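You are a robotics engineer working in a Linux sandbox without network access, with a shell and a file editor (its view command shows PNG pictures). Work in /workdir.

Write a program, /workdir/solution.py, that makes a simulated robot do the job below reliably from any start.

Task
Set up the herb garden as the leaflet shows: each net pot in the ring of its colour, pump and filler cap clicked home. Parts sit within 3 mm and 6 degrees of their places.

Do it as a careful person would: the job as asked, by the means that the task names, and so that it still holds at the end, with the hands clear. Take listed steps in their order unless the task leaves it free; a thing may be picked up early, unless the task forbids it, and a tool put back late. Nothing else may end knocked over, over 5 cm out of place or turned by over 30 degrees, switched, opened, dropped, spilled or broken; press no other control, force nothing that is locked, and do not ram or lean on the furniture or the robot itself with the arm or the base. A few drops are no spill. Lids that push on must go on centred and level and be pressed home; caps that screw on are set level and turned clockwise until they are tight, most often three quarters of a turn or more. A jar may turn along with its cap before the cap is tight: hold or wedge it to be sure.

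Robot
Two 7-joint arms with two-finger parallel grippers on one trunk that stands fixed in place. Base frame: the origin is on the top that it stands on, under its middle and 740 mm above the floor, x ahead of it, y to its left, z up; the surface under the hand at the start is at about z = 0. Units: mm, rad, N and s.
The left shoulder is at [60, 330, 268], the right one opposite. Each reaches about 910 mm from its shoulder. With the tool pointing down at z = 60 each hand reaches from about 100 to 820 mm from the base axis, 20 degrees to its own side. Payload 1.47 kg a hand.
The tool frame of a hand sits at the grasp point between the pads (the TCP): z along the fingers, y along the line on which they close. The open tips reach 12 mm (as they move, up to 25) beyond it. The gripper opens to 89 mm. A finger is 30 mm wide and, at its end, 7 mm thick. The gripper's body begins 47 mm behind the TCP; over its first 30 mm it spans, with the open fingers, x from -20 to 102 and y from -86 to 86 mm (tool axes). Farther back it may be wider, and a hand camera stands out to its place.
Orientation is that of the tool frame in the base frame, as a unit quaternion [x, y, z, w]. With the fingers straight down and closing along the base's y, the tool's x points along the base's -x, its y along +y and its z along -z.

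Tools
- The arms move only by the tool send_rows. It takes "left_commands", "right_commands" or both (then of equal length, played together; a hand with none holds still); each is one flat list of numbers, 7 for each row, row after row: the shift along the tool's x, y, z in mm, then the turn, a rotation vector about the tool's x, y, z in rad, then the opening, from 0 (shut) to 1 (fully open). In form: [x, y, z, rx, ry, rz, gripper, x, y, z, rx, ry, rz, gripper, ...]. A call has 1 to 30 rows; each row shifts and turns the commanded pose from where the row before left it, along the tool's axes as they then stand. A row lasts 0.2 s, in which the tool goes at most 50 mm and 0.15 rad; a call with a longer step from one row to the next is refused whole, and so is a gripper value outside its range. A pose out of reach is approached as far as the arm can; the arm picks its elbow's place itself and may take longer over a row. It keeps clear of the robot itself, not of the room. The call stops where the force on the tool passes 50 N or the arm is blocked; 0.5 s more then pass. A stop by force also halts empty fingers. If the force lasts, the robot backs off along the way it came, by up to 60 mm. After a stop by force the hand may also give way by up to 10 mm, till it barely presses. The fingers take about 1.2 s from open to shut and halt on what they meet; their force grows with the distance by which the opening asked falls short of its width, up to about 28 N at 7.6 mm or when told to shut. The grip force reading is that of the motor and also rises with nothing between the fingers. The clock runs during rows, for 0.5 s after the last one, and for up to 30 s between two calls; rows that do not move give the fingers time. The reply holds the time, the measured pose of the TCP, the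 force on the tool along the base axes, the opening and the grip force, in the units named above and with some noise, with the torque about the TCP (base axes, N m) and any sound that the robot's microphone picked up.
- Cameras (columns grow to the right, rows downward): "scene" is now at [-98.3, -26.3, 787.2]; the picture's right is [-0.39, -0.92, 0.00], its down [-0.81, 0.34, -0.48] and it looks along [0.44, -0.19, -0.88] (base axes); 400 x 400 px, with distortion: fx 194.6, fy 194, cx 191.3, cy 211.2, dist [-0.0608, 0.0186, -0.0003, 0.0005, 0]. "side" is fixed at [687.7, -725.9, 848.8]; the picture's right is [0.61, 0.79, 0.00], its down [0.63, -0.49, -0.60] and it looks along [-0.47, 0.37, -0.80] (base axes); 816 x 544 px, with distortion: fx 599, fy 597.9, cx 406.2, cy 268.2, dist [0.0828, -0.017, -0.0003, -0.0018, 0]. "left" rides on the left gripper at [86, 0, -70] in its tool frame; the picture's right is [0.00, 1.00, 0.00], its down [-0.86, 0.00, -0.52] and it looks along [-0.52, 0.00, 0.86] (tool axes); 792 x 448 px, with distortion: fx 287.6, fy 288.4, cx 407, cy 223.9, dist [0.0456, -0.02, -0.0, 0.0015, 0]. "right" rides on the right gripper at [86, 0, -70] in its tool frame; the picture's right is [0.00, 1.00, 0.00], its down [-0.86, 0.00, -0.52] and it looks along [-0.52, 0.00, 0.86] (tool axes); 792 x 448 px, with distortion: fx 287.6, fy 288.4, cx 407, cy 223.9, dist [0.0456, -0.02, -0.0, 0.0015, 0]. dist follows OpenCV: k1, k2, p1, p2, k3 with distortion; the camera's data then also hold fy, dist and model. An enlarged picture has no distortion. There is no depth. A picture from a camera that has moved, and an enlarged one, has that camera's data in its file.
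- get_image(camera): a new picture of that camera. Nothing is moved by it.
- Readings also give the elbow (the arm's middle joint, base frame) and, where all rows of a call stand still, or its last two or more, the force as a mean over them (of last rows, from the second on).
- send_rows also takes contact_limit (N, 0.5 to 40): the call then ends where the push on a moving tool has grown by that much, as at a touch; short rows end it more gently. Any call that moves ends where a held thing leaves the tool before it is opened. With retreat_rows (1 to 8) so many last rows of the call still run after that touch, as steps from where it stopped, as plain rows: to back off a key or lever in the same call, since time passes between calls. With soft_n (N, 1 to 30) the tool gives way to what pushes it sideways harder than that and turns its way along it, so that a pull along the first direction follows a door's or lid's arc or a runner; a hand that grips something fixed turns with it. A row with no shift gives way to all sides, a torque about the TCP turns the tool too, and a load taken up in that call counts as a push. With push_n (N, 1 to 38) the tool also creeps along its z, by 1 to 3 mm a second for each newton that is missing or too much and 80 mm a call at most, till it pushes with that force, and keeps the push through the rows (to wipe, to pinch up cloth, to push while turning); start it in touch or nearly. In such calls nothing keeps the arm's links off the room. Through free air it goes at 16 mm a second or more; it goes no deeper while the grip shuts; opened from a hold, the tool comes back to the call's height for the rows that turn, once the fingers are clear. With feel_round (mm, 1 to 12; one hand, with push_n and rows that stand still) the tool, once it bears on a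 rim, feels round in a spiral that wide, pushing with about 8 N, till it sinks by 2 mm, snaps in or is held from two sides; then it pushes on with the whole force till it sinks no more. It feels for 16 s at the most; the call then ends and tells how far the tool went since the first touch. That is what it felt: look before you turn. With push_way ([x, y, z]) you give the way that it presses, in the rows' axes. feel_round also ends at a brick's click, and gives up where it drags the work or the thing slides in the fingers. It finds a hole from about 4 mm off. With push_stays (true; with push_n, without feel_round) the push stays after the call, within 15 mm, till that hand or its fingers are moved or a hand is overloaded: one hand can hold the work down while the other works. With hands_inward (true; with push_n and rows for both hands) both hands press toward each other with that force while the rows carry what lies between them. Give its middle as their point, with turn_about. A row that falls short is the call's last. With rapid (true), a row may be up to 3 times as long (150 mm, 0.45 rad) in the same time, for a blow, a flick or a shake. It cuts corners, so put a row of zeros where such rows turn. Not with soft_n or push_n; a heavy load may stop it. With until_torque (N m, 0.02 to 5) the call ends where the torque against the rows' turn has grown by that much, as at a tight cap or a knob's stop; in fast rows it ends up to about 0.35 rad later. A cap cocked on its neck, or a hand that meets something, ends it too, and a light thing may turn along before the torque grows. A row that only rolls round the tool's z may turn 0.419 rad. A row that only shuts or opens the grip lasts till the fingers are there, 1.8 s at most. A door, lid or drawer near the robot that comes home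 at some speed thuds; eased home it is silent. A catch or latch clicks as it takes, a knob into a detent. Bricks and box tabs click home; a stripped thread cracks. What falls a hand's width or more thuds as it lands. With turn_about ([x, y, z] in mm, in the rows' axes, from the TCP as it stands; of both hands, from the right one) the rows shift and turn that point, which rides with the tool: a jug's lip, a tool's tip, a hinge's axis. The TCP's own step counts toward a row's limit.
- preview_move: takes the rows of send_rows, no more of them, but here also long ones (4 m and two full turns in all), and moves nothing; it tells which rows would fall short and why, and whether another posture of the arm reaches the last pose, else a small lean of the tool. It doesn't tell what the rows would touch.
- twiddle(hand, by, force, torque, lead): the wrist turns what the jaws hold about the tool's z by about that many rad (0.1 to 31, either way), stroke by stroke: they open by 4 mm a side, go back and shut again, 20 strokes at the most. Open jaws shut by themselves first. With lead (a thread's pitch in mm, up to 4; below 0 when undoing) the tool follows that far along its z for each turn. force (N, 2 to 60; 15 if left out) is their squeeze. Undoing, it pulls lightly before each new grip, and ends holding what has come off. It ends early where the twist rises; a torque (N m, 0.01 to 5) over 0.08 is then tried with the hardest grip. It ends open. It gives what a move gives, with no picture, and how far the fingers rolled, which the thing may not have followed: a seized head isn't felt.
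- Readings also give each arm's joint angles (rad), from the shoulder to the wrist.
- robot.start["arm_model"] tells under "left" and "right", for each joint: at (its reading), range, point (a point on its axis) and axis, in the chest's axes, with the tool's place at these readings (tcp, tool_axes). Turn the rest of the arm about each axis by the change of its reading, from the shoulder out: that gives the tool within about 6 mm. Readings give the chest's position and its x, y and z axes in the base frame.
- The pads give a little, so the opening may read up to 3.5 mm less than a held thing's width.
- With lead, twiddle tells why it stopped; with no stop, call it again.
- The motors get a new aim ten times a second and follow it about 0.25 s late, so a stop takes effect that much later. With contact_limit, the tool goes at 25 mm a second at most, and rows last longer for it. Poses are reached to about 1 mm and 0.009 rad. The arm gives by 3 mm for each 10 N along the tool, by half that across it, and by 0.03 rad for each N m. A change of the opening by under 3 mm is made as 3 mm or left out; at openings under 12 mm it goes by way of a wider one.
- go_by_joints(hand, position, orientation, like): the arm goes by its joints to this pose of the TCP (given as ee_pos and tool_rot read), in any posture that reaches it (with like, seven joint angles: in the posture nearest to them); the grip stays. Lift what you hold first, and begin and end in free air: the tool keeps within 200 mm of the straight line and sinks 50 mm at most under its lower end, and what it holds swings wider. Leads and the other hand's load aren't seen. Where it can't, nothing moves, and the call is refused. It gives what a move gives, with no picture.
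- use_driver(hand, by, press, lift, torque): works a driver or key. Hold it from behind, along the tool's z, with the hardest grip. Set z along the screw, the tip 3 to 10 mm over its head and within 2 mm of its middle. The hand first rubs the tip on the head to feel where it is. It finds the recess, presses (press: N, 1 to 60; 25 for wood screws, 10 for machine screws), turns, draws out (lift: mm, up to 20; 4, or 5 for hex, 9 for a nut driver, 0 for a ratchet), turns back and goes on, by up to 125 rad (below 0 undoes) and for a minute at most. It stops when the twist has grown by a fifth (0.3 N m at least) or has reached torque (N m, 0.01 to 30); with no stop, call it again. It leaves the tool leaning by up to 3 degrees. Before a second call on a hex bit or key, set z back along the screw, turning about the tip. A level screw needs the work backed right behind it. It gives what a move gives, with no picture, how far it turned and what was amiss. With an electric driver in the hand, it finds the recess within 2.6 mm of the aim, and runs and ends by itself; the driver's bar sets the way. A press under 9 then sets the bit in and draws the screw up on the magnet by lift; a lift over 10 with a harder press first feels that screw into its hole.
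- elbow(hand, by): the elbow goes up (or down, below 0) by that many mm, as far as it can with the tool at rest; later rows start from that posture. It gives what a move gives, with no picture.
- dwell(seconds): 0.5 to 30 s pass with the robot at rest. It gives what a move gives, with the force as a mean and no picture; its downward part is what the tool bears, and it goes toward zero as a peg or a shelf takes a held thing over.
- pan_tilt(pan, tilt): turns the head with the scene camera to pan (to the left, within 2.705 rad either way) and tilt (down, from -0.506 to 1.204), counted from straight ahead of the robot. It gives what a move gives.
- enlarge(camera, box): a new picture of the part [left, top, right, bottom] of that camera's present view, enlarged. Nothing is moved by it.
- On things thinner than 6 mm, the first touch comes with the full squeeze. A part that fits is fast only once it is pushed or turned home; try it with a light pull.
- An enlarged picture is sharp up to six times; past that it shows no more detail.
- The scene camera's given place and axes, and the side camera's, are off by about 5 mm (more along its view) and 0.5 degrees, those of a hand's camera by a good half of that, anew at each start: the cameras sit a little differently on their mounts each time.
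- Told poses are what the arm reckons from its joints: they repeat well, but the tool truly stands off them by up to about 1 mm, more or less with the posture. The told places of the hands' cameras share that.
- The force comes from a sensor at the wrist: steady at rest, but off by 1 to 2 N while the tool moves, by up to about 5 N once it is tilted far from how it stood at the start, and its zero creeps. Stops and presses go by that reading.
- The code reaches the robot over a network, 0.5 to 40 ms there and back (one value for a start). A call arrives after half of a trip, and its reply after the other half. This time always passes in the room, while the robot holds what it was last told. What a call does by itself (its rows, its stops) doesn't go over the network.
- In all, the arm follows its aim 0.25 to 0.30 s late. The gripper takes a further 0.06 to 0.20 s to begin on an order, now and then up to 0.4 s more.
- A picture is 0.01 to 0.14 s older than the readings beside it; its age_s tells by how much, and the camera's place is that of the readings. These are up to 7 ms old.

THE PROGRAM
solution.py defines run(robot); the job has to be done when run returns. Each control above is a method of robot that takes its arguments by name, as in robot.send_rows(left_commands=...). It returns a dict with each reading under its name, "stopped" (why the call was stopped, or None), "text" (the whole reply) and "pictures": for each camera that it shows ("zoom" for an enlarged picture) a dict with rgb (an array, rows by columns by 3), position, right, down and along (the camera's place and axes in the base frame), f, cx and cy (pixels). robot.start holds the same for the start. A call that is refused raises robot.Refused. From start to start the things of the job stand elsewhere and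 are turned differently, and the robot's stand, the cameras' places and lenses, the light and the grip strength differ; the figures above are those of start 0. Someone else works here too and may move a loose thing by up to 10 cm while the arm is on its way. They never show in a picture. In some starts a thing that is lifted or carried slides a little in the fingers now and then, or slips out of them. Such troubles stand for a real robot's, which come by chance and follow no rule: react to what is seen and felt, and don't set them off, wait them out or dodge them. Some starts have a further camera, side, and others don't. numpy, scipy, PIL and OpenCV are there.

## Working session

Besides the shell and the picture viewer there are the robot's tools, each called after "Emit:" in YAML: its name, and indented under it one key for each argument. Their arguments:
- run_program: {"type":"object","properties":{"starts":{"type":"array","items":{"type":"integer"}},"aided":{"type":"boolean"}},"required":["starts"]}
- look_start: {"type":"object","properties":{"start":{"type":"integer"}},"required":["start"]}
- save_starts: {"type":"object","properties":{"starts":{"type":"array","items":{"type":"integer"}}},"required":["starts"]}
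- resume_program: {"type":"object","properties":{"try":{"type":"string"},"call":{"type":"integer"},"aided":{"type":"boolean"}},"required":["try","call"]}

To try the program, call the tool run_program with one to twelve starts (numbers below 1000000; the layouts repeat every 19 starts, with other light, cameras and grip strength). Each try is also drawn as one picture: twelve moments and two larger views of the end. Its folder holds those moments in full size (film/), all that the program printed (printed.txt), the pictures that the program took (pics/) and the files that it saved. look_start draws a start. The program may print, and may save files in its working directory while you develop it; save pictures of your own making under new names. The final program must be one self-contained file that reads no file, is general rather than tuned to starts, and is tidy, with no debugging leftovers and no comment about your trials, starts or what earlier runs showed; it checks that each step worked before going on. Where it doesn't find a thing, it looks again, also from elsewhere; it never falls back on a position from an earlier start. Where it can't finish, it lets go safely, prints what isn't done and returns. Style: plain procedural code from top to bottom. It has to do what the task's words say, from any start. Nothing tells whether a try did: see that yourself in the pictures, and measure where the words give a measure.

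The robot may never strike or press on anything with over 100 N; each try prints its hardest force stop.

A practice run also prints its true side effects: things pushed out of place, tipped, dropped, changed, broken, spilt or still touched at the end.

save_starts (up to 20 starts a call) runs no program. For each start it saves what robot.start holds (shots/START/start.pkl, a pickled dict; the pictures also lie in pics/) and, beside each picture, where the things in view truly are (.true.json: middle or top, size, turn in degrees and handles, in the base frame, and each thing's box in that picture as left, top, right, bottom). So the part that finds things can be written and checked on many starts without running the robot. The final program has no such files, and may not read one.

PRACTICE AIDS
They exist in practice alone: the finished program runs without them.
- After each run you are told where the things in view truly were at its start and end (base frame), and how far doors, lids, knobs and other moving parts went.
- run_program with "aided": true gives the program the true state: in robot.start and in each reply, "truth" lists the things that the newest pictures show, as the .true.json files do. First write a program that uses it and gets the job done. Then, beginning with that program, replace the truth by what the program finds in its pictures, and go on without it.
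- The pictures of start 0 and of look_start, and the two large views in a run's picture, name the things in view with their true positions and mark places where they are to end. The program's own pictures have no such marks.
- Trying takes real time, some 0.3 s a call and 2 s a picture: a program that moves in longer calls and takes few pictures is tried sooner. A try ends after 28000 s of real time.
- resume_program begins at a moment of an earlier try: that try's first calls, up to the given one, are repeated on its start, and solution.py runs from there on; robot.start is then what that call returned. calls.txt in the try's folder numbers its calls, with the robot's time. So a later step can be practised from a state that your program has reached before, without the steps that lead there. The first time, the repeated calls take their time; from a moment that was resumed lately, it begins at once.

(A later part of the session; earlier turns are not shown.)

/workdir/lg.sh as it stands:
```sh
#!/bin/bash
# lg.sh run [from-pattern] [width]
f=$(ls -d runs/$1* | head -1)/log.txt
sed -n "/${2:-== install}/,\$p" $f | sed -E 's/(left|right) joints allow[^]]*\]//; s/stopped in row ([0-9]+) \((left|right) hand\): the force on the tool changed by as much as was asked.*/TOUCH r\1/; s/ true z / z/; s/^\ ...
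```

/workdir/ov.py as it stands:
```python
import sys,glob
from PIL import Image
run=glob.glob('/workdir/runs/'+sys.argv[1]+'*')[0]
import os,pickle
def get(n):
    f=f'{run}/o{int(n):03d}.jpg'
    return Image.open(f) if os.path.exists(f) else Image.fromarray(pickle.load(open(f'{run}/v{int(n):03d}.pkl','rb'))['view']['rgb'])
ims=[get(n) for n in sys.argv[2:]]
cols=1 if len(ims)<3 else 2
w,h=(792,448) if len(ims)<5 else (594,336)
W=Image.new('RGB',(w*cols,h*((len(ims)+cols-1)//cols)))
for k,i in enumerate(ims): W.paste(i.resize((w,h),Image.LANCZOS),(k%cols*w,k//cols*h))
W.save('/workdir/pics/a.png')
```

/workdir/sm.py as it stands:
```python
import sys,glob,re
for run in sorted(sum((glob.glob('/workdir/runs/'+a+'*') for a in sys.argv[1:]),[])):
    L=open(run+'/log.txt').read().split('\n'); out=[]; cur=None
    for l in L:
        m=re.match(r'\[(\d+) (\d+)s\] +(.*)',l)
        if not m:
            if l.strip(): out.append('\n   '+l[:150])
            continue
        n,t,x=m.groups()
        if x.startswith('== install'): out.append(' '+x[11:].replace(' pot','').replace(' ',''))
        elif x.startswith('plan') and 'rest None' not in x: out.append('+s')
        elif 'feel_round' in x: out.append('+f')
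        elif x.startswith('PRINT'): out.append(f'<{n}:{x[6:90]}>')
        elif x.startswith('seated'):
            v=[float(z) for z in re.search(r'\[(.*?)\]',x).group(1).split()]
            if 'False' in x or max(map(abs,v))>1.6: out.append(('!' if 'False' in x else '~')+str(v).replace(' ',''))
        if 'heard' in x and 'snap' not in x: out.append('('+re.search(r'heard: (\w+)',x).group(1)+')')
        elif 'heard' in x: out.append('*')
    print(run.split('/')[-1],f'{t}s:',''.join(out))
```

Emit:
run_program:
  starts: [0,1,3,5]
  aided: true

```text
start 0: the program ran to its end; ended at 308 s after 256 calls; force stops 0; side effects: none; picture: runs/017_start0/film.png
truly, at the start (base frame, mm): red level float middle [463.0, -563.0, 43.0], turned -177.0 degrees; planting deck middle [234.0, 115.0, 32.0], turned -91.0 degrees; green net pot middle [240.0, -528.0, 30.0], turned -90.0 degrees; seed plug middle [395.0, -376.0, 35.0], turned -90.0 degrees; clear dome middle [320.0, -376.0, 26.0], turned -90.0 degrees; purple net pot middle [203.0, -300.0, 22.0], turned -4.0 degrees; seed plug middle [395.0, -452.0, 35.0], turned -90.0 degrees; clear dome middle [320.0, -452.0, 26.0], turned -90.0 degrees; yellow net pot middle [84.0, -568.0, 22.0], turned -175.0 degrees; seed plug middle [395.0, -528.0, 35.0], turned -90.0 degrees; clear dome middle [320.0, -528.0, 26.0], turned -90.0 degrees; orange net pot middle [151.0, -450.0, 22.0], turned 162.0 degrees; seed plug middle [427.0, -616.0, 35.0], turned 32.0 degrees; clear dome middle [320.0, -604.0, 26.0], turned -90.0 degrees; lamp post middle [427.0, 11.0, 93.0], turned -91.0 degrees; grow lamp middle [372.0, 112.0, 28.0], turned -91.0 degrees
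truly, at the end (base frame, mm): red level float middle [275.0, -80.0, 43.0], turned -134.0 degrees; planting deck middle [234.0, 115.0, 32.0], turned -91.0 degrees; green net pot middle [240.0, -528.0, 30.0], turned -90.0 degrees; seed plug middle [395.0, -376.0, 35.0], turned -90.0 degrees; clear dome middle [320.0, -376.0, 26.0], turned -90.0 degrees; purple net pot middle [203.0, -300.0, 22.0], turned -4.0 degrees; seed plug middle [395.0, -452.0, 35.0], turned -90.0 degrees; clear dome middle [320.0, -452.0, 26.0], turned -90.0 degrees; yellow net pot middle [84.0, -568.0, 22.0], turned -175.0 degrees; seed plug middle [395.0, -528.0, 35.0], turned -90.0 degrees; clear dome middle [320.0, -528.0, 26.0], turned -90.0 degrees; orange net pot middle [151.0, -450.0, 22.0], turned 162.0 degrees; seed plug middle [427.0, -616.0, 35.0], turned 32.0 degrees; clear dome middle [320.0, -604.0, 26.0], turned -90.0 degrees; lamp post middle [427.0, 11.0, 93.0], turned -91.0 degrees; grow lamp middle [372.0, 112.0, 28.0], turned -91.0 degrees
the right hand has no free way
the right hand has no free way
the right hand has no free way
the right hand has no free way
the right hand has no free way
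the right hand has no free way
the right hand has no free way
the right hand has no free way
the pump could not be fitted
Not done: deck, post, yellow pot, orange pot, green pot, purple pot, plug 1, plug 2, plug 3, plug 4, cap, pump, lamp, dome 1, dome 2, dome 3, dome 4

start 1: the program ran to its end; ended at 718 s after 598 calls; force stops 0; side effects: none; picture: runs/017_start1/film.png
truly, at the start (base frame, mm): red level float middle [442.0, -137.0, 43.0], turned 35.0 degrees; planting deck middle [236.0, 464.0, 32.0], turned -99.0 degrees; green net pot middle [258.0, -246.0, 30.0], turned 89.0 degrees; seed plug middle [395.0, -76.0, 35.0], turned -90.0 degrees; clear dome middle [320.0, -76.0, 26.0], turned -90.0 degrees; purple net pot middle [244.0, -94.0, 30.0], turned 11.0 degrees; seed plug middle [395.0, -152.0, 35.0], turned -90.0 degrees; clear dome middle [320.0, -152.0, 26.0], turned -90.0 degrees; yellow net pot middle [240.0, -304.0, 30.0], turned -90.0 degrees; seed plug middle [460.0, -278.0, 35.0], turned 149.0 degrees; clear dome middle [320.0, -228.0, 26.0], turned -90.0 degrees; orange net pot middle [181.0, 3.0, 22.0], turned 146.0 degrees; seed plug middle [473.0, -381.0, 13.0], turned 179.0 degrees; clear dome middle [350.0, -305.0, 26.0], turned -5.0 degrees; lamp post middle [413.0, 337.0, 93.0], turned -99.0 degrees; grow lamp middle [440.0, 483.0, 19.0], turned 17.0 degrees
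truly, at the end (base frame, mm): red level float middle [275.0, 220.0, 43.0], turned 19.0 degrees; planting deck middle [307.0, 121.0, 68.0], turned -90.0 degrees; green net pot middle [325.0, 206.0, 49.0], turned 178.0 degrees; seed plug middle [324.0, 92.0, 57.0], turned -68.0 degrees; clear dome middle [324.0, 205.0, 79.0], turned -90.0 degrees; purple net pot middle [325.0, 149.0, 49.0], turned -4.0 degrees; seed plug middle [324.0, 36.0, 57.0], turned -65.0 degrees; clear dome middle [325.0, 149.0, 79.0], turned -27.0 degrees; yellow net pot middle [324.0, 93.0, 49.0], turned -51.0 degrees; seed plug middle [324.0, 205.0, 57.0], turned -146.0 degrees; clear dome middle [324.0, 94.0, 79.0], turned -27.0 degrees; orange net pot middle [325.0, 37.0, 49.0], turned 145.0 degrees; seed plug middle [325.0, 148.0, 57.0], turned -155.0 degrees; clear dome middle [325.0, 37.0, 79.0], turned 61.0 degrees; lamp post middle [443.0, 162.0, 8.0], turned 29.0 degrees; grow lamp middle [440.0, 483.0, 19.0], turned 17.0 degrees
the right hand did not arrive (stopped in row 7 (right hand): the held thing left the tool; the commanded pose is now the measured one)
the left hand did not arrive (stopped in row 4 (left hand): the held thing left the tool; the commanded pose is now the measured one)
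the post is not to be seen
Not done: post, lamp

start 3: the program ran to its end; ended at 197 s after 212 calls; force stops 0; side effects: none; picture: runs/017_start3/film.png
truly, at the start (base frame, mm): red level float middle [385.0, -71.0, 43.0], turned -100.0 degrees; planting deck middle [201.0, 459.0, 32.0], turned -82.0 degrees; green net pot middle [190.0, -178.0, 30.0], turned -90.0 degrees; seed plug middle [353.0, 3.0, 35.0], turned 53.0 degrees; clear dome middle [246.0, -20.0, 26.0], turned -157.0 degrees; purple net pot middle [159.0, 112.0, 22.0], turned 3.0 degrees; seed plug middle [322.0, -128.0, 35.0], turned -90.0 degrees; clear dome middle [270.0, -102.0, 26.0], turned -90.0 degrees; yellow net pot middle [23.0, -235.0, 22.0], turned -37.0 degrees; seed plug middle [345.0, -178.0, 35.0], turned -90.0 degrees; clear dome middle [270.0, -178.0, 26.0], turned -90.0 degrees; orange net pot middle [75.0, -76.0, 22.0], turned 100.0 degrees; seed plug middle [257.0, -276.0, 35.0], turned 45.0 degrees; clear dome middle [423.0, -261.0, 26.0], turned 174.0 degrees; lamp post middle [407.0, 386.0, 93.0], turned -82.0 degrees; grow lamp middle [380.0, 553.0, 19.0], turned 38.0 degrees
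truly, at the end (base frame, mm): red level float middle [225.0, 269.0, 43.0], turned -145.0 degrees; planting deck middle [201.0, 459.0, 32.0], turned -82.0 degrees; green net pot middle [190.0, -178.0, 30.0], turned -90.0 degrees; seed plug middle [353.0, 3.0, 35.0], turned 53.0 degrees; clear dome middle [246.0, -20.0, 26.0], turned -157.0 degrees; purple net pot middle [159.0, 112.0, 22.0], turned 3.0 degrees; seed plug middle [322.0, -128.0, 35.0], turned -90.0 degrees; clear dome middle [270.0, -102.0, 26.0], turned -90.0 degrees; yellow net pot middle [23.0, -235.0, 22.0], turned -37.0 degrees; seed plug middle [345.0, -178.0, 35.0], turned -90.0 degrees; clear dome middle [270.0, -178.0, 26.0], turned -90.0 degrees; orange net pot middle [75.0, -76.0, 22.0], turned 100.0 degrees; seed plug middle [257.0, -276.0, 35.0], turned 45.0 degrees; clear dome middle [423.0, -261.0, 26.0], turned 174.0 degrees; lamp post middle [407.0, 386.0, 93.0], turned -82.0 degrees; grow lamp middle [380.0, 553.0, 19.0], turned 38.0 degrees
the right hand has no free way
the right hand has no free way
the right hand has no free way
the right hand has no free way
the right hand has no free way
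the right hand has no free way
the right hand has no free way
the pump could not be fitted
the right hand has no free way
Not done: deck, post, yellow pot, orange pot, green pot, purple pot, plug 1, plug 2, plug 3, plug 4, cap, pump, lamp, dome 1, dome 2, dome 3, dome 4

start 5: the program ran to its end; ended at 723 s after 587 calls; force stops 0; side effects: none; picture: runs/017_start5/film.png
truly, at the start (base frame, mm): red level float middle [400.0, -115.0, 43.0], turned 58.0 degrees; planting deck middle [217.0, 454.0, 32.0], turned -88.0 degrees; green net pot middle [190.0, -178.0, 30.0], turned -90.0 degrees; seed plug middle [345.0, -26.0, 35.0], turned -90.0 degrees; clear dome middle [270.0, -26.0, 26.0], turned -90.0 degrees; purple net pot middle [155.0, 61.0, 17.0], turned 29.0 degrees; seed plug middle [357.0, -77.0, 35.0], turned 93.0 degrees; clear dome middle [270.0, -102.0, 26.0], turned -90.0 degrees; yellow net pot middle [70.0, -216.0, 22.0], turned 134.0 degrees; seed plug middle [330.0, -156.0, 35.0], turned -143.0 degrees; clear dome middle [270.0, -178.0, 26.0], turned -90.0 degrees; orange net pot middle [174.0, -56.0, 30.0], turned 48.0 degrees; seed plug middle [415.0, -240.0, 35.0], turned 65.0 degrees; clear dome middle [218.0, -263.0, 26.0], turned -64.0 degrees; lamp post middle [415.0, 361.0, 93.0], turned -88.0 degrees; grow lamp middle [355.0, 459.0, 28.0], turned -88.0 degrees
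truly, at the end (base frame, mm): red level float middle [223.0, 270.0, 43.0], turned 14.0 degrees; planting deck middle [255.0, 169.0, 68.0], turned -90.0 degrees; green net pot middle [272.0, 252.0, 49.0], turned -81.0 degrees; seed plug middle [272.0, 83.0, 57.0], turned -50.0 degrees; clear dome middle [272.0, 197.0, 79.0], turned -83.0 degrees; purple net pot middle [272.0, 196.0, 49.0], turned -75.0 degrees; seed plug middle [271.0, 140.0, 57.0], turned 98.0 degrees; clear dome middle [272.0, 253.0, 79.0], turned -60.0 degrees; yellow net pot middle [272.0, 140.0, 49.0], turned -17.0 degrees; seed plug middle [272.0, 252.0, 57.0], turned -110.0 degrees; clear dome middle [273.0, 141.0, 79.0], turned -65.0 degrees; orange net pot middle [272.0, 84.0, 49.0], turned 25.0 degrees; seed plug middle [272.0, 195.0, 57.0], turned 110.0 degrees; clear dome middle [272.0, 85.0, 79.0], turned -28.0 degrees; lamp post middle [328.0, 169.0, 105.0], turned -90.0 degrees; grow lamp middle [294.0, 170.0, 184.0], turned -90.0 degrees
the left hand did not arrive (out of reach)
the post is not where it was
The herb garden is set up.
```

```bash
cd /workdir && python sm.py 017 && ./lg.sh 017_start5 "== install post" 220
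```

```text
017_start0 308s:  float pump+s<128:the right hand has no free way>+s<145:the right hand has no free way>+s<163:the right hand has no free way>+s<179:the right hand has no free way>+s<196:the right hand has no free way>+s<213:the right hand has no free way>+s<230:the right hand has no free way>+s<247:the right hand has no free way><247:the pump could not be fitted><256:Not done: deck, post, yellow pot, orange pot, green pot, purple pot, plug 1, plug 2,>
017_start1 718s:  float pump+s(thud)<146:the right hand did not arrive (stopped in row 7 (right hand): the held thing left th>* deck![-0.4,-2.6,5.3] green purple yellow orange plug1~[-1.1,-1.8,0.5] plug2+s plug3~[-1.7,-1.4,0.1] plug4 dome1 dome2 dome3 dome4 cap* post<507:the left hand did not arrive (stopped in row 4 (left hand): the held thing left the ><596:the post is not to be seen><598:Not done: post, lamp>
017_start3 182s:  float pump+s<144:the right hand has no free way><154:the right hand has no free way><164:the right hand has no free way><174:the right hand has no free way><184:the right hand has no free way><194:the right hand has no free way><204:the right hand has no free way><204:the pump could not be fitted><212:the right hand has no free way><212:Not done: deck, post, yellow pot, orange pot, green pot, purple pot, plug 1, plug 2,>
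017_start5 723s:  float pump* deck green<171:the left hand did not arrive (out of reach)> purple+s yellow+s orange plug1~[-1.8,-1.6,0.5] plug2~[-1.6,-2.5,0.5] plug3~[-1.8,-2.1,0.6] plug4~[-1.2,-2.2,0.3] dome1 dome2 dome3 dome4 cap* post lamp<510:the post is not where it was><587:The herb garden is set up.>
476 == install post
480 plan post [413.7, 360.6, 6.6] yaw 2.2 lean 0.0 -> left w 16 pitch 0.00 polar [355.04, 0.09, 172.98, -0.05, -0.0, 0.0] rest None 0.7s
483 v83 post e0.95 m1.95 [414.3, 361.1, 7.0] yaw 2.1 lean 0.1 | err [-0.7, 0.2, -1.0] z[8.0, 178.0] tilt 0
486 jaws 6.0 -> 16.0 25.0
491 v84 in hand e0.86 d [ 1.5  0.4 -0.9] [ 4. -4. -1.] | err [-1.3, 0.4, -0.0] z[86.0, 256.0] tilt 0
491 v84 tank e0.67 m1.67 [255.1, 169.4, -0.3] yaw -0.1 lean 0.0 
494 lower off [ 0.8  -0.27  0.08]
497 v85 tank e0.71 m1.71 [255.3, 169.4, -0.2] yaw -0.1 lean 0.0 
497 v85 post e0.85 m1.85 [327.9, 169.2, 19.6] yaw 0.1 lean 0.2 | err [-1.0, 0.4, -0.4] z[20.0, 190.0] tilt 0
497 v85 post e0.63 m1.63 [335.4, 170.0, 17.6] yaw -0.4 lean 3.0 | err [2.0, 0.7, -2.5] z[20.0, 190.0] tilt 0
497 seated post True [ 0.3  0.  -0.3] lean 0.2
497 == install lamp
499 plan lamp [385.3, 459.8, 45.5] yaw 2.1 lean 0.0 -> left w 24.6 pitch 0.00 polar [334.31, 0.4, 56.78, -0.36, 0.0, 0.0] rest None 0.3s
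502 v86 lamp e0.69 m1.58 [385.0, 460.6, 47.4] yaw 2.1 lean 1.5 | err [-1.0, 0.4, -0.4] z[9.0, 47.0] tilt 0
505 jaws 14.6 -> 24.8 26.2
510 v87 in hand e0.60 d [ 1.7  0.8 -0.3] [ 3. -5.  0.] | err [-0.8, 0.5, -0.0] z[209.0, 250.0] tilt 2
510 v87 tank e0.85 m1.85 [255.0, 169.5, -0.4] yaw -0.1 lean 0.0 
510 v87 post e0.40 m0.00 [327.7, 169.3, 19.7] yaw 0.8 lean 0.7 | err [-2.0, 1.1, -0.3] z[20.0, 190.0] tilt 0
510 PRINT the post is not where it was
513 v88 in hand e0.58 d [ 0.1  0.1 -0. ] [-2. -2. -2.] | err [-1.4, 0.2, 0.1] z[38.0, 77.0] tilt 0
515 lower off [ 0.23 -0.06  0.17]
526 search tank None 3.5s
564 search tank [254.9, 169.3, 0.0] yaw -0.1 lean 0.0 6.6s
568 plan lamp [385.7, 460.5, 46.8] yaw 2.1 lean 0.0 -> left w 24.6 pitch 0.00 polar [334.9, 0.4, 58.08, -0.36, -0.0, -0.0] rest None 0.4s
571 v104 lamp e0.68 m1.58 [383.5, 461.0, 47.2] yaw 2.0 lean 1.5 | err [-0.6, -0.1, -0.6] z[9.0, 47.0] tilt 0
574 jaws 14.6 -> 24.8 28.1
579 v105 in hand e0.60 d [ 1.4  1.  -0.3] [ 5. -7. -0.] | err [-1.4, 0.9, 0.7] z[210.0, 251.0] tilt 1
579 v105 tank e0.88 m1.88 [254.8, 169.6, -0.1] yaw -0.1 lean 0.0 
579 v105 post e0.68 m1.68 [326.5, 170.1, 19.8] yaw -0.0 lean 0.8 | err [-1.5, 0.9, -0.2] z[20.0, 190.0] tilt 0
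582 lower off [ 0.66 -0.79  1.02]
585 v106 tank e0.68 m1.68 [254.6, 169.5, -0.2] yaw -0.1 lean 0.0 
585 v106 post e0.89 m1.89 [329.1, 170.0, 19.8] yaw 0.1 lean 1.1 | err [-0.4, 0.7, -0.2] z[20.0, 190.0] tilt 1
585 v106 lamp e0.69 m1.51 [323.7, 169.8, 205.0] yaw -0.0 lean 3.7 | err [-0.6, -0.2, -0.0] z[163.0, 205.0] tilt 2
585 v106 lamp e0.72 m1.54 [323.6, 169.8, 205.1] yaw -0.0 lean 4.0 | err [-0.6, -0.2, -0.1] z[163.0, 205.0] tilt 2
585 seated lamp True [-1.2  0.4 -0.2] lean 3.7
587 PRINT The herb garden is set up.
```

View /workdir/runs/017_start5/film.png

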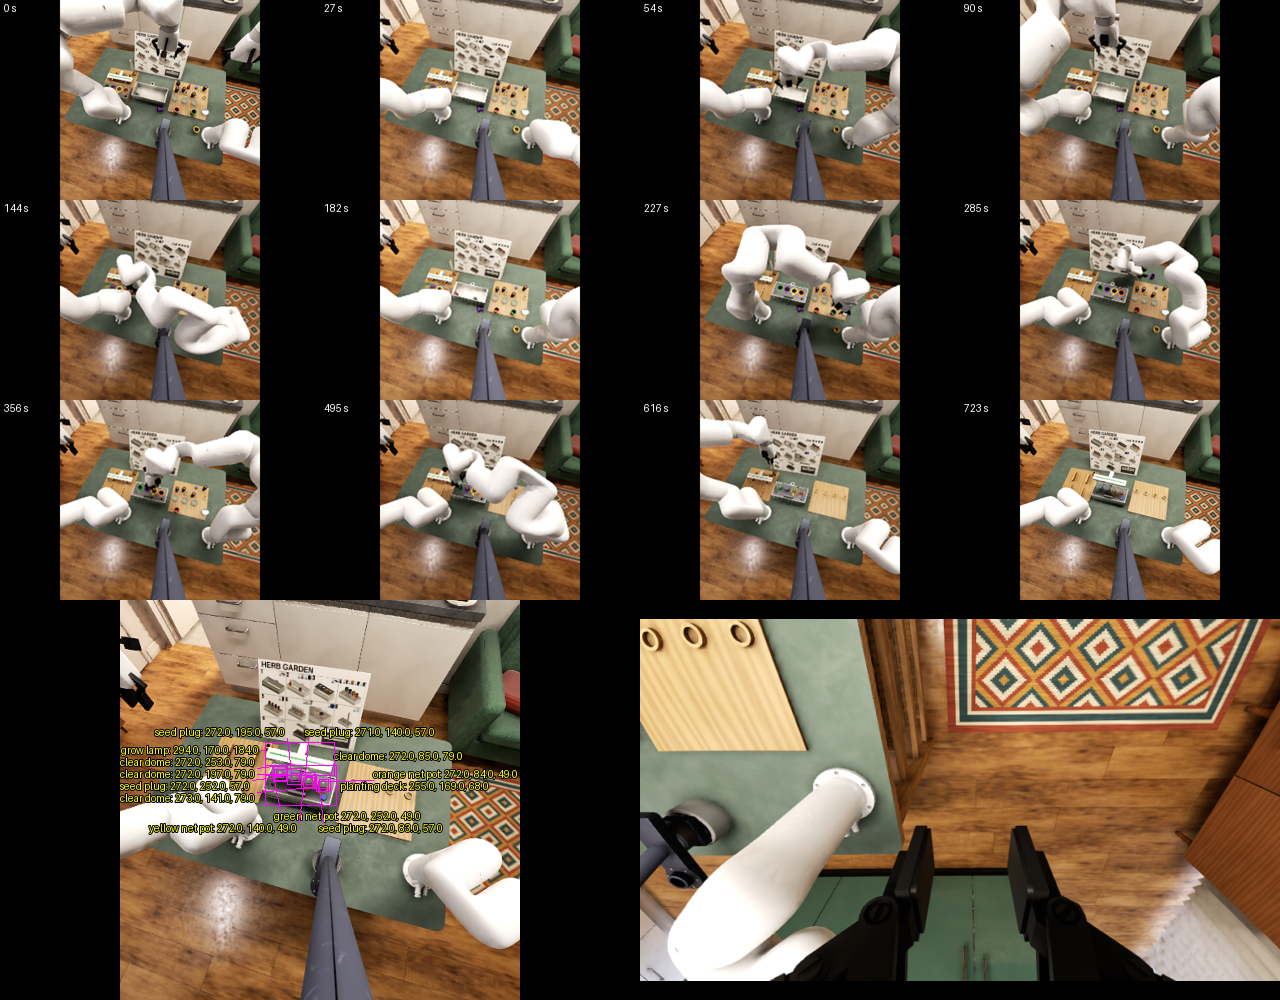

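```bash
cd /workdir && ls runs/017_start5/ | grep -v -E '^(v|o|f|s)[0-9]' ; ls runs/017_start5/film; python ov.py 017_start5 87 105 106 85; ./lg.sh 017_start0 "== install pump" 220 | head -30; echo; ./lg.sh 017_start3 "== install pump" 220 | head -30
```

```text
calls.txt
film
film.png
log.txt
pics
printed.txt
solution.py
00_0s.png
01_27s.png
02_54s.png
03_90s.png
04_144s.png
05_182s.png
06_227s.png
07_285s.png
08_356s.png
09_495s.png
10_616s.png
11_723s.png
117 == install pump
121 plan pump [454.0, -459.0, 24.2] yaw -155.5 lean 90.4 -> right w 32 pitch 1.44 polar [420.86, -0.3, 47.88, 0.79, 0.09, -0.09] rest [587.6, -480.5, 16.0] yaw 28.4 lean 90.0 3.9s
124 v32 pump e0.88 m1.84 [454.8, -458.6, 24.8] yaw -161.2 lean 90.2 
127 jaws 22.0 -> 31.2 24.1
128 !! travel the right hand has no free way
128 PRINT the right hand has no free way
131 v33 in hand e0.92 d [0.2 0.2 0. ] [  9.   3. -18.] 
133 lower off [ 0.21 -0.13 -0.2 ]
138 plan pump [455.0, -458.8, 24.1] yaw -122.2 lean 90.3 -> right w 32 pitch 1.44 polar [421.7, -0.3, 47.84, 0.8, 0.09, -0.09] rest [587.6, -480.5, 16.0] yaw 28.4 lean 90.0 3.0s
141 v34 pump e0.89 m1.83 [454.6, -457.7, 24.9] yaw -97.1 lean 90.1 
144 jaws 22.0 -> 31.2 24.8
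145 !! travel the right hand has no free way
145 PRINT the right hand has no free way
148 v35 in hand e0.93 d [-0.1 -0.4  0.4] [-1.  2.  1.] 
150 lower off [-0.18 -0.6  -0.19]
156 plan pump [454.4, -458.3, 24.0] yaw -123.2 lean 90.1 -> right w 32 pitch 1.44 polar [420.98, -0.3, 47.78, 0.8, 0.09, -0.09] rest [587.6, -480.5, 16.0] yaw 28.4 lean 90.0 3.6s
159 v36 pump e0.90 m1.85 [453.8, -456.0, 24.8] yaw -132.9 lean 90.1 
162 jaws 22.0 -> 31.6 25.2
163 !! travel the right hand has no free way
163 PRINT the right hand has no free way
166 v37 in hand e0.93 d [-0.2  0.3  0.2] [-0.  2.  2.] 
168 lower off [-0.05  0.54 -0.39]
172 plan pump [453.8, -455.4, 24.0] yaw -96.3 lean 90.0 -> right w 32 pitch 1.44 polar [419.54, -0.29, 47.76, 0.79, 0.09, -0.09] rest [587.6, -480.5, 16.0] yaw 28.4 lean 90.0 2.3s
175 v38 pump e0.90 m1.86 [452.8, -452.9, 24.8] yaw -126.7 lean 90.1 
178 jaws 22.0 -> 31.2 24.2
179 !! travel the right hand has no free way
179 PRINT the right hand has no free way
182 v39 in hand e0.92 d [-0.4 -0.2 -0. ] [ 3.  3. -6.] 
184 lower off [-0.25 -0.2  -0.07]
189 plan pump [452.6, -453.1, 24.0] yaw 134.0 lean 90.0 -> right w 32 pitch 1.44 polar [417.68, -0.29, 47.76, 0.79, 0.09, -0.09] rest [587.6, -480.5, 16.0] yaw 28.4 lean 90.0 3.2s

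114 == install pump
119 plan pump [442.8, -67.1, 24.1] yaw 101.9 lean 90.2 -> right w 32 pitch 0.95 polar [454.0, 0.54, 43.47, -1.88, 0.59, -0.19] rest [540.0, -130.0, 0.0] yaw -90.0 lean 0.0 3.9s
123 v32 pump e0.82 m1.81 [443.2, -67.8, 24.9] yaw 102.1 lean 90.2 
126 jaws 22.0 -> 31.9 23.8
130 v33 in hand e0.92 d [-0.9 -0.4  0.5] [ 2.  4. -0.] 
132 lower off [ 0.16 -0.58  5.87]
136 plan pump [540.2, -130.6, 8.0] yaw -90.0 lean 0.0 -> right w 32 pitch 0.00 polar [519.94, 0.39, 43.95, 0.05, -0.0, -0.0] rest None 1.5s
137 preview fall short: row 2 (row 2: the arm is stretched; short by 28.0 mm and 0.0 rad; another posture of the arm reaches the last pose)
138 preview fall short: row 2 (row 2: the arm is stretched; short by 28.0 mm and 0.0 rad; another posture of the arm reaches the last pose)
139 preview fall short: row 2, 3 (row 2: the arm is stretched; short by 46.0 mm and 0.0 rad; another posture of the arm reaches the last pose)
140 preview fall short: row 2, 3 (row 2: the arm is stretched; short by 46.0 mm and 0.0 rad; another posture of the arm reaches the last pose)
141 preview fall short: row 3, 4 (row 3: the arm is stretched; short by 76.0 mm and 0.0 rad; another posture of the arm reaches the last pose)
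142 preview fall short: row 3, 4 (row 3: the arm is stretched; short by 76.0 mm and 0.0 rad; another posture of the arm reaches the last pose)
143 preview fall short: row 3, 4, 5 (row 3: the arm is stretched; short by 97.0 mm and 0.0 rad; another posture of the arm reaches the last po
144 preview fall short: row 3, 4, 5 (row 3: the arm is stretched; short by 97.0 mm and 0.0 rad; another posture of the arm reaches the last po
144 !! travel the right hand has no free way
144 PRINT the right hand has no free way
146 plan pump [540.2, -130.6, 8.0] yaw -90.0 lean 0.0 -> right w 32 pitch 0.00 polar [519.94, 0.39, 43.95, -0.21, -0.0, -0.0] rest None 1.5s
147 preview fall short: row 2 (row 2: the arm is stretched; short by 28.0 mm and 0.0 rad; another posture of the arm reaches the last pose)
148 preview fall short: row 2 (row 2: the arm is stretched; short by 28.0 mm and 0.0 rad; another posture of the arm reaches the last pose)
149 preview fall short: row 2, 3 (row 2: the arm is stretched; short by 46.0 mm and 0.0 rad; another posture of the arm reaches the last pose)
150 preview fall short: row 2, 3 (row 2: the arm is stretched; short by 46.0 mm and 0.0 rad; another posture of the arm reaches the last pose)
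151 preview fall short: row 3, 4 (row 3: the arm is stretched; short by 76.0 mm and 0.0 rad; another posture of the arm reaches the last pose)
152 preview fall short: row 3, 4 (row 3: the arm is stretched; short by 76.0 mm and 0.0 rad; another posture of the arm reaches the last pose)
153 preview fall short: row 3, 4, 5 (row 3: the arm is stretched; short by 97.0 mm and 0.0 rad; another posture of the arm reaches the last po
154 preview fall short: row 3, 4, 5 (row 3: the arm is stretched; short by 97.0 mm and 0.0 rad; another posture of the arm reaches the last po
154 !! travel the right hand has no free way
154 PRINT the right hand has no free way
156 plan pump [540.2, -130.6, 8.0] yaw -90.0 lean 0.0 -> right w 32 pitch 0.00 polar [519.94, 0.39, 43.95, 0.31, -0.0, -0.0] rest None 1.4s
157 preview fall short: row 2, 3 (row 2: the arm is stretched; short by 28.0 mm and 0.0 rad; another posture of the arm reaches the last pose)
```

View /workdir/pics/a.png

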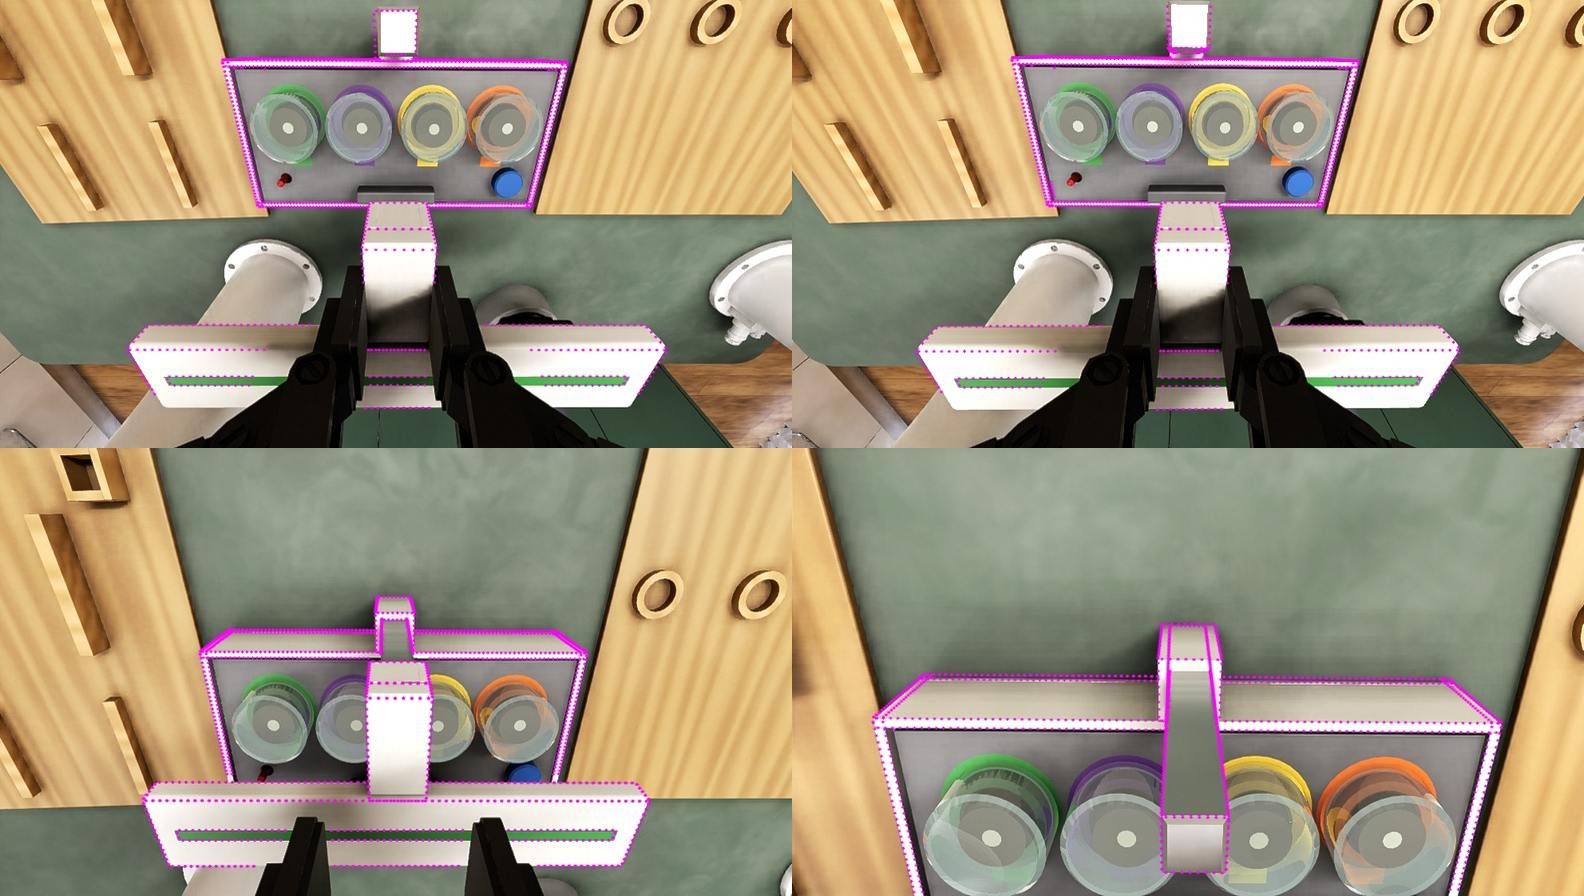

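```bash
cd /workdir && ./lg.sh 017_start1 "== install pump" 230 | sed -n '1,48p'; echo ...; ./lg.sh 017_start1 "== install post" 230 | head -20; ./lg.sh 017_start5 "== install green" 230 | head -12
```

```text
114 == install pump
119 plan pump [440.0, -58.0, 24.4] yaw 119.4 lean 90.8 -> right w 32 pitch 1.10 polar [464.82, 0.56, 45.32, -1.63, 0.48, -0.03] rest [570.0, -190.0, 0.0] yaw -90.0 lean 0.0 3.4s
122 v32 pump e0.86 m1.83 [440.1, -58.0, 23.8] yaw 125.1 lean 90.1 
125 jaws 22.0 -> 32.0 25.3
129 v33 in hand e0.87 d [ 0.7  0.9 -0.4] [6. 3. 3.] 
131 lower off [ 0.78  0.03 -0.12]
135 plan pump [570.7, -190.0, 0.0] yaw -90.2 lean 0.0 -> right w 32 pitch 0.00 polar [529.55, 0.27, 35.95, 0.0, 0.0, 0.0] rest None 1.0s
139 v34 pump e0.79 m1.77 [570.4, -190.2, 0.5] yaw -90.2 lean 0.1 
142 jaws 22.0 -> 31.5 24.3
146 rows {} pos [568.9, -188.2, 250.6] F [-0.5, -0.3, -0.1] w 22.0 |  heard: thud stopped in row 7 (right hand): the held thing left the tool
146 !! travel the right hand did not arrive (stopped in row 7 (right hand): the held thing left the tool)
146 PRINT the right hand did not arrive (stopped in row 7 (right hand): the held thing left the tool)
157 search pump [558.8, -185.2, 0.0] yaw 0.0 lean 0.0 0.3s
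159 plan pump [558.8, -185.2, 0.0] yaw 0.0 lean 0.0 -> right w 32 pitch 0.00 polar [519.43, 0.28, 35.95, 0.02, -0.0, -0.0] rest None 1.0s
162 v38 pump e0.81 m1.80 [558.4, -185.4, 0.4] yaw -0.0 lean 0.1 
165 jaws 22.0 -> 32.0 24.9
170 v39 in hand e0.78 d [0.9 0.4 0.5] [7. 6. 1.] 
170 v39 tank e0.72 m1.72 [306.2, 121.1, 0.3] yaw 0.3 lean 0.0 
173 lower off [ 0.45 -0.07  1.25]
174 rows {'push_n': 36} pos [275.9, 71.6, 37.6] F [-4.7, -12.5, 30.4] w 31.5 |  heard: snap
178 v40 tank e0.62 m1.62 [305.9, 121.1, 0.3] yaw 0.3 lean 0.0 
178 v40 pump e0.66 m1.65 [273.8, 71.1, 8.3] yaw 0.3 lean 0.3 
178 v40 pump e0.63 m1.63 [273.7, 70.9, 7.9] yaw -10.6 lean 0.2 
178 seated pump True [-0.4  0.  -0. ] lean 0.3
178 == install deck
183 plan deck [234.5, 464.9, 20.3] yaw -8.5 lean 0.0 -> left w 11.2 pitch -0.25 polar [197.73, 0.84, 59.1, 0.58, -0.14, 0.21] rest None 0.3s
186 v41 deck e0.90 m1.90 [234.5, 465.2, 20.4] yaw -8.6 lean 0.1 | err [-1.5, 1.2, -0.3] z[20.0, 43.0] tilt 0
189 jaws 1.2 -> 12.0 28.3
194 v42 in hand e0.82 d [0.  0.7 0.2] [ 4.  5. -2.] | err [-0.6, 1.3, 0.8] z[124.0, 148.0] tilt 0
194 v42 tank e0.90 m1.90 [305.6, 119.9, -0.7] yaw -0.0 lean 0.0 
197 lower off [ 0.39 -0.62  9.31]
198 rows {'push_n': 5} pos [262.0, 125.5, 99.0] F [0.2, 0.5, 2.7] w 12.0 | 
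199 rows {'push_n': 8} pos [262.2, 125.0, 98.7] F [-1.3, 0.3, 7.4] w 12.0 | 
203 v43 tank e0.88 m1.88 [305.8, 121.3, -0.3] yaw -0.0 lean 0.0 
203 v43 deck e0.49 m1.49 [306.5, 116.4, 56.7] yaw -0.3 lean 4.0 | err [-1.1, -0.1, -4.1] z[56.0, 87.0] tilt 2
203 v43 deck e0.77 m1.77 [305.4, 118.4, 61.0] yaw 0.1 lean 1.7 | err [-1.6, 1.7, 0.2] z[56.0, 87.0] tilt 2
203 seated deck False [-0.4 -2.6  5.3] lean 1.7
205 plan deck [305.4, 118.4, 61.0] yaw 0.1 lean 1.7 -> left w 11.2 pitch 0.00 polar [291.42, -0.81, 96.81, -0.76, -0.02, -0.02] rest None 0.5s
208 v44 deck e0.83 m1.83 [305.8, 117.5, 60.4] yaw -0.0 lean 1.9 | err [-1.2, 0.9, -0.3] z[56.0, 87.0] tilt 2
211 jaws 1.2 -> 12.0 27.9
216 v45 in hand e0.85 d [ 1.1  0.5 -0.1] [-0.  1.  5.] | err [-0.9, 0.9, -0.5] z[125.0, 148.0] tilt 0
216 v45 tank e0.87 m1.87 [305.7, 121.2, -0.8] yaw -0.0 lean 0.0 
219 lower off [ 0.39 -0.9   1.04]
222 v46 tank e0.92 m1.92 [306.0, 120.7, -0.6] yaw -0.0 lean 0.0 
222 v46 deck e0.87 m1.87 [306.4, 121.5, 55.9] yaw -0.2 lean 0.2 | err [-0.6, 0.5, -0.9] z[56.0, 79.0] tilt 0
222 v46 deck e0.87 m1.87 [306.3, 121.4, 56.1] yaw -0.2 lean 0.0 | err [-0.7, 0.4, -0.6] z[56.0, 79.0] tilt 0
222 seated deck True [0.4 0.8 0.5] lean 0.2
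222 == install green pot
...
493 == install post
497 plan post [412.4, 337.1, 6.2] yaw -7.6 lean 0.0 -> left w 16 pitch 0.00 polar [352.47, 0.02, 172.61, -0.15, -0.0, 0.0] rest None 0.7s
500 v88 post e0.95 m1.95 [412.8, 337.0, 6.4] yaw -8.5 lean 0.1 | err [-0.0, 0.1, -1.6] z[8.0, 178.0] tilt 0
503 jaws 6.0 -> 16.0 24.2
507 rows {} pos [407.7, 201.4, 242.0] F [0.5, -0.2, -0.1] w 6.5 |  stopped in row 4 (left hand): the held thing left the tool
507 !! travel the left hand did not arrive (stopped in row 4 (left hand): the held thing left the tool)
507 PRINT the left hand did not arrive (stopped in row 4 (left hand): the held thing left the tool)
518 search post None 0.8s
518 search post None 0.9s
556 search post None 1.2s
556 search post None 1.2s
596 search post None 1.5s
596 search post None 1.6s
596 PRINT the post is not to be seen
598 PRINT Not done: post, lamp
159 == install green pot
161 plan green pot [189.2, -178.2, 8.0] yaw 0.0 lean 0.0 -> left w 42 pitch 0.00 polar [524.38, -1.32, 67.07, 0.66, 0.0, 0.0] rest None 1.8s
164 v38 green pot e0.91 m1.87 [189.0, -177.9, 8.2] yaw 0.0 lean 0.8 | err [-1.2, 0.3, 0.2] z[8.0, 52.0] tilt 0
167 jaws 38.0 -> 42.0 18.1
171 !! travel the left hand did not arrive (out of reach)
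171 PRINT the left hand did not arrive (out of reach)
174 v39 in hand e0.94 d [ 1.9  0.6 -0.6] [4. 1. 0.] | err [-1.5, 0.4, 0.2] z[38.0, 82.0] tilt 0
176 lower off [-0.59 -0.36  0.44]
180 plan green pot [188.3, -177.9, 8.0] yaw 0.0 lean 0.0 -> left w 42 pitch 0.00 polar [523.88, -1.32, 67.07, 0.77, 0.0, 0.0] rest None 1.9s
183 v40 green pot e0.93 m1.89 [187.1, -176.5, 8.2] yaw 0.0 lean 0.8 | err [-1.1, 0.7, 0.2] z[8.0, 52.0] tilt 0
186 jaws 38.0 -> 41.6 18.2
192 v41 in hand e0.88 d [ 2.1 -0.1 -0.4] [ 7. -1.  2.] | err [-1.3, -0.1, 0.7] z[82.0, 126.0] tilt 0
```

```bash
cd /workdir && sed -n '166,173p' runs/017_start5/calls.txt | cut -c1-400; cat dims.py; cat dev.py; cat ed.py; cat ov.py; grep -c . runs/017_start5/calls.txt; awk '{print $2}' runs/017_start5/calls.txt | sort | uniq -c | sort -rn | head
```

```text
166 216.2 s send_rows
167 217.5 s send_rows
168 219.1 s send_rows
169 219.4 s preview_move
170 219.4 s preview_move
171 220.4 s send_rows
172 220.4 s preview_move
173 221.5 s send_rows
exec(open('/workdir/dev.py').read())
def lv(run,n):
    run=glob.glob('/workdir/runs/'+run+'*')[0]
    D=pickle.load(open(f'{run}/v{n:03d}.pkl','rb')); v=D['view']
    v['smooth']=cv2.GaussianBlur(v['rgb'].astype(np.float32),(0,0),0.8)
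    state.mount=D['mount']; state.white=D['white']
    F={f.split('_')[-1][:-4]:pickle.load(open(f,'rb'))[1] for f in glob.glob(f'{run}/f{n:03d}_*.pkl')}
    return v,F,D
def strength(kind,pose,v,blockers=()):
    e=edges_in_view(kind,pose,v,blockers)
    if not e: return 0,0
    s=edge_strengths(v,e,0)[:,0]
    return (s/(s+4)).sum(),len(s)
def crop(v,objs,centre,size=120,s=4,blockers=()):
    u=project(v,np.array([centre],float))[0]; im=draw(v,objs,s,blockers)
    x0=int(np.clip(u[0]-size,0,792-2*size))*s; y0=int(np.clip(u[1]-size*.75,0,447-1.5*size))*s
    return im[y0:y0+int(1.5*size*s),x0:x0+2*size*s]
def snap(run,n=None):
    run=glob.glob('/workdir/runs/'+run+'*')[0]
    f=sorted(glob.glob(run+'/s[0-9]*.pkl'))[-1] if n is None else f'{run}/s{n:04d}.pkl'
    S=pickle.load(open(f,'rb')); vars(state).update(S); return S['_name']
import glob, pickle, time, json
for _f in sorted(glob.glob('/workdir/src/*.py')): exec(compile(open(_f).read(),_f,'exec'))
from PIL import Image
def reset():
    s=pickle.load(open('/workdir/shots/0/start.pkl','rb'))
    state.mount={h:np.eye(4) for h in HANDS}
    c=frame([86,0,-70],Rotation.from_matrix(np.array([[0,1,0],[-0.8571,0,-0.5151],[-0.5151,0,0.8571]]).T).as_matrix())
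    state.camera_on_tool={h:c for h in HANDS}
def truth(i):
    T={}
    for f in glob.glob(f'/workdir/shots/{i%19}/pics/*.true.json'):
        for t in json.load(open(f))['things']: T[(t['name'],tuple(t['centre']))]=t
    return list(T.values())
def draw(v,objs,s=1,blockers=()):
    im=cv2.resize(v['rgb'],None,fx=s,fy=s,interpolation=cv2.INTER_CUBIC)
    for kind,pose in objs:
        e=edges_in_view(kind,pose,v,blockers)
        if e:
            for u in (e['pixels']+0.5)*s-0.5: cv2.circle(im,(int(round(u[0]*8)),int(round(u[1]*8))),5,(255,0,255),-1,cv2.LINE_AA,3)
    return im
def show(ims,cols=2,out='/workdir/pics/a.png',scale=1):
    if scale!=1: ims=[cv2.resize(i,None,fx=scale,fy=scale,interpolation=cv2.INTER_AREA) for i in ims]
    h=max(i.shape[0] for i in ims); w=max(i.shape[1] for i in ims)
    W=np.zeros((h*((len(ims)+cols-1)//cols),w*cols,3),np.uint8)
    for k,i in enumerate(ims): W[k//cols*h:k//cols*h+i.shape[0],k%cols*w:k%cols*w+i.shape[1]]=i if i.ndim==3 else i[...,None]
    Image.fromarray(W).save(out)
def P(pose): return f"{pose[:3,3].round(1)} yaw {np.degrees(heading(pose)):.1f} lean {np.degrees(lean(pose)):.1f}"
np.set_printoptions(suppress=True,linewidth=160)
RUNS=sorted(glob.glob('/workdir/runs/00[78]_start*'),key=lambda r:int(r.split('start')[1]))
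def load(run):
    reset()
    D=pickle.load(open(run+'/data.pkl','rb'))
    V=[dict(make_view(p['hand'],p,89),tag=p['tag']) for p in D]
    S=[v for v in V if v['tag']=='survey']
    import os
    if os.path.exists(run+'/cal.pkl'): state.mount,tank=pickle.load(open(run+'/cal.pkl','rb'))
    else:
        tank=outline_guesses("tank",S,frame(),RIM_Z,np.radians(np.arange(-30,30,3)),1,1)[0]
        tank=fit("tank",tank,S,doubt((3,3,0.01),(0.0001,0.0001,0.03)))
        for h in HANDS: t=calibrate(h,tank,[v for v in V if v['tag']=='tank' and v['hand']==h])
        tank=t; pickle.dump((state.mount,tank),open(run+'/cal.pkl','wb'))
    return V,tank,truth(int(run.split('start')[1]))
def sub(f,a,b):
    f='/workdir/'+f; s=open(f).read(); assert s.count(a)==1,(f,a,s.count(a)); open(f,'w').write(s.replace(a,b))
def repl(f,name,new):
    """replace top-level def name with new text"""
    import re
    f='/workdir/'+f; s=open(f).read(); a=s.index('def '+name+'(')
    m=re.search(r'\n\n\n(?=\S)',s[a:]); b=a+m.start()+1 if m else len(s)
    open(f,'w').write(s[:a]+new.lstrip('\n')+s[b:])
import sys,glob
from PIL import Image
run=glob.glob('/workdir/runs/'+sys.argv[1]+'*')[0]
import os,pickle
def get(n):
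    f=f'{run}/o{int(n):03d}.jpg'
    return Image.open(f) if os.path.exists(f) else Image.fromarray(pickle.load(open(f'{run}/v{int(n):03d}.pkl','rb'))['view']['rgb'])
ims=[get(n) for n in sys.argv[2:]]
cols=1 if len(ims)<3 else 2
w,h=(792,448) if len(ims)<5 else (594,336)
W=Image.new('RGB',(w*cols,h*((len(ims)+cols-1)//cols)))
for k,i in enumerate(ims): W.paste(i.resize((w,h),Image.LANCZOS),(k%cols*w,k//cols*h))
W.save('/workdir/pics/a.png')
587
      4 554.6
      4 554.5
      4 182.5
      4 129.0
      3 92.0
      3 90.0
      3 84.9
      3 81.7
      3 79.8
      3 699.7
```

```bash
cd /workdir && cat t16.py; cat t15.py | head -60; ./lg.sh 017_start5 "search" 200 | head -30; grep -c preview runs/017_start*/log.txt
```

```text
from dev import *
ims=[]
for run in [RUNS[0],RUNS[2],RUNS[7]]:
    V,tank,T=load(run)
    state.white={h:white_point([v for v in V if v['hand']==h and v['tag']!='near'],tank) for h in HANDS}
    print(state.white)
    S=[v for v in V if v['tag']=='survey']
    bare,area=map_table(S,tank)
    ims.append(np.dstack([bare*255,area*120,area*0]).astype(np.uint8)[::-1,::-1])
for k in (4,5):
    ims.append(S[k]['rgb'])
ims.append(np.dstack([colour_mask(S[4],'white and green')*255,colour_mask(S[4],'green')*255,colour_mask(S[4],'green')*0]).astype(np.uint8))
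show(ims,3,scale=0.7)
from dev import *
for run in [RUNS[3],RUNS[7],RUNS[8]]:
    V,tank,T=load(run)
    for h in HANDS:
        for mode in ('tank','all'):
            W=[v for v in V if v['hand']==h and (v['tag']=='tank' or mode=='all') and in_sight(v,apply(tank,SHAPES['tank']['corners'][:32])).mean()>0.7]
            state.mount[h]=np.eye(4)
            t=calibrate(h,tank,W)
            print(run[-2:],h,mode,len(W),state.mount[h][:3,3].round(1),(rotvec(state.mount[h])*1000).round(1),P(t))
            if mode=='all':
              for v in W:
                p=fit('tank',t,[v],doubt(3,0.01),rough=1)
                print('     ',v['tag'],(middle('tank',p)-middle('tank',t)).round(1),(rotvec(p@inverse(t))*1000).round(1),round(edge_support('tank',p,[v])[0] if 0 else edge_support('tank',p,[v]),2))
42 search tank [258.0, 169.4, 0.0] yaw -0.4 lean 0.0 5.1s
42 v12 post e0.34 m0.00 [412.5, -740.8, 9.0] yaw -54.6 lean 0.2 | err [-2.3, -1101.9, 1.0] z[8.0, 178.0] tilt 0
42 v12 post e0.39 m0.00 [494.2, -706.5, 7.8] yaw -51.0 lean 0.2 | err [79.0, -1067.3, -0.2] z[8.0, 178.0] tilt 0
42 v12 post e0.53 m1.53 [469.5, -671.0, 7.2] yaw -48.7 lean 0.3 | err [54.9, -1031.8, -0.8] z[8.0, 178.0] tilt 0
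42 search post [416.7, 361.3, 3.7] yaw 2.1 lean 0.0 0.8s
66 calibrate right 10 [-0.8  1.5 -0.8] [ 0.  -0.2 -2.1] [255.6, 169.8, 0.0] yaw 0.1 lean 0.0
93 calibrate left 13 [-1.9  3.9 -2.4] [-1.2  5.3 -6.1] [256.0, 169.8, 0.0] yaw 0.0 lean 0.0
93 search deck [215.5, 453.7, 19.9] yaw 2.1 lean 0.0 2.9s
93 search post [413.7, 360.6, 6.6] yaw 2.2 lean 0.0 1.1s
93 search yellow pot [69.4, -216.6, 0.0] yaw 0.0 lean 0.0 1.3s
93 search orange pot [173.0, -56.0, 8.0] yaw -0.0 lean 0.0 1.4s
93 search green pot [189.2, -178.2, 8.0] yaw 0.0 lean 0.0 1.1s
93 search purple pot [161.2, 40.0, 14.7] yaw 99.8 lean 79.7 1.4s
93 search float [398.5, -115.3, 8.0] yaw -0.0 lean 0.0 0.4s
93 search plug 1 [328.9, -156.4, 8.0] yaw 0.0 lean 0.0 1.7s
93 search plug 2 [413.7, -240.2, 8.0] yaw 0.0 lean 0.0 1.9s
93 search plug 3 [355.6, -77.3, 8.0] yaw 0.0 lean 0.0 2.0s
93 search plug 4 [343.5, -26.4, 8.0] yaw -0.0 lean 0.0 1.3s
93 search cap [413.8, -178.2, 8.0] yaw 0.0 lean 0.0 0.6s
93 search pump [413.7, -26.6, 8.0] yaw 0.0 lean 0.0 0.7s
93 search lamp [385.3, 459.8, 45.5] yaw 2.1 lean 0.0 3.5s
93 search dome 1 [268.8, -102.4, 8.0] yaw -0.0 lean 0.0 0.9s
93 search dome 2 [268.7, -26.3, 8.0] yaw -0.0 lean 0.0 0.9s
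93 search dome 3 [268.9, -178.3, 8.0] yaw -0.0 lean 0.0 0.8s
93 search dome 4 [217.2, -263.0, 8.0] yaw 0.0 lean 0.0 0.8s
93 == install float
97 plan float [398.5, -115.3, 8.0] yaw -0.0 lean 0.0 -> right w 6 pitch 0.00 polar [400.88, 0.57, 82.07, 0.27, 0.0, 0.0] rest None 2.0s
100 v29 float e0.93 m1.77 [398.2, -116.2, 7.1] yaw 0.0 lean 0.1 | err [-1.9, -1.1, -0.9] z[8.0, 78.0] tilt 0
103 jaws -4.0 -> 6.0 27.4
105 preview fall short: row 4, 6 (row 4: the arm would meet the other arm; short by 12.0 mm and 0.052 rad; no clear posture reaches the last p
runs/017_start0/log.txt:0
runs/017_start1/log.txt:0
runs/017_start3/log.txt:64
runs/017_start5/log.txt:6
```

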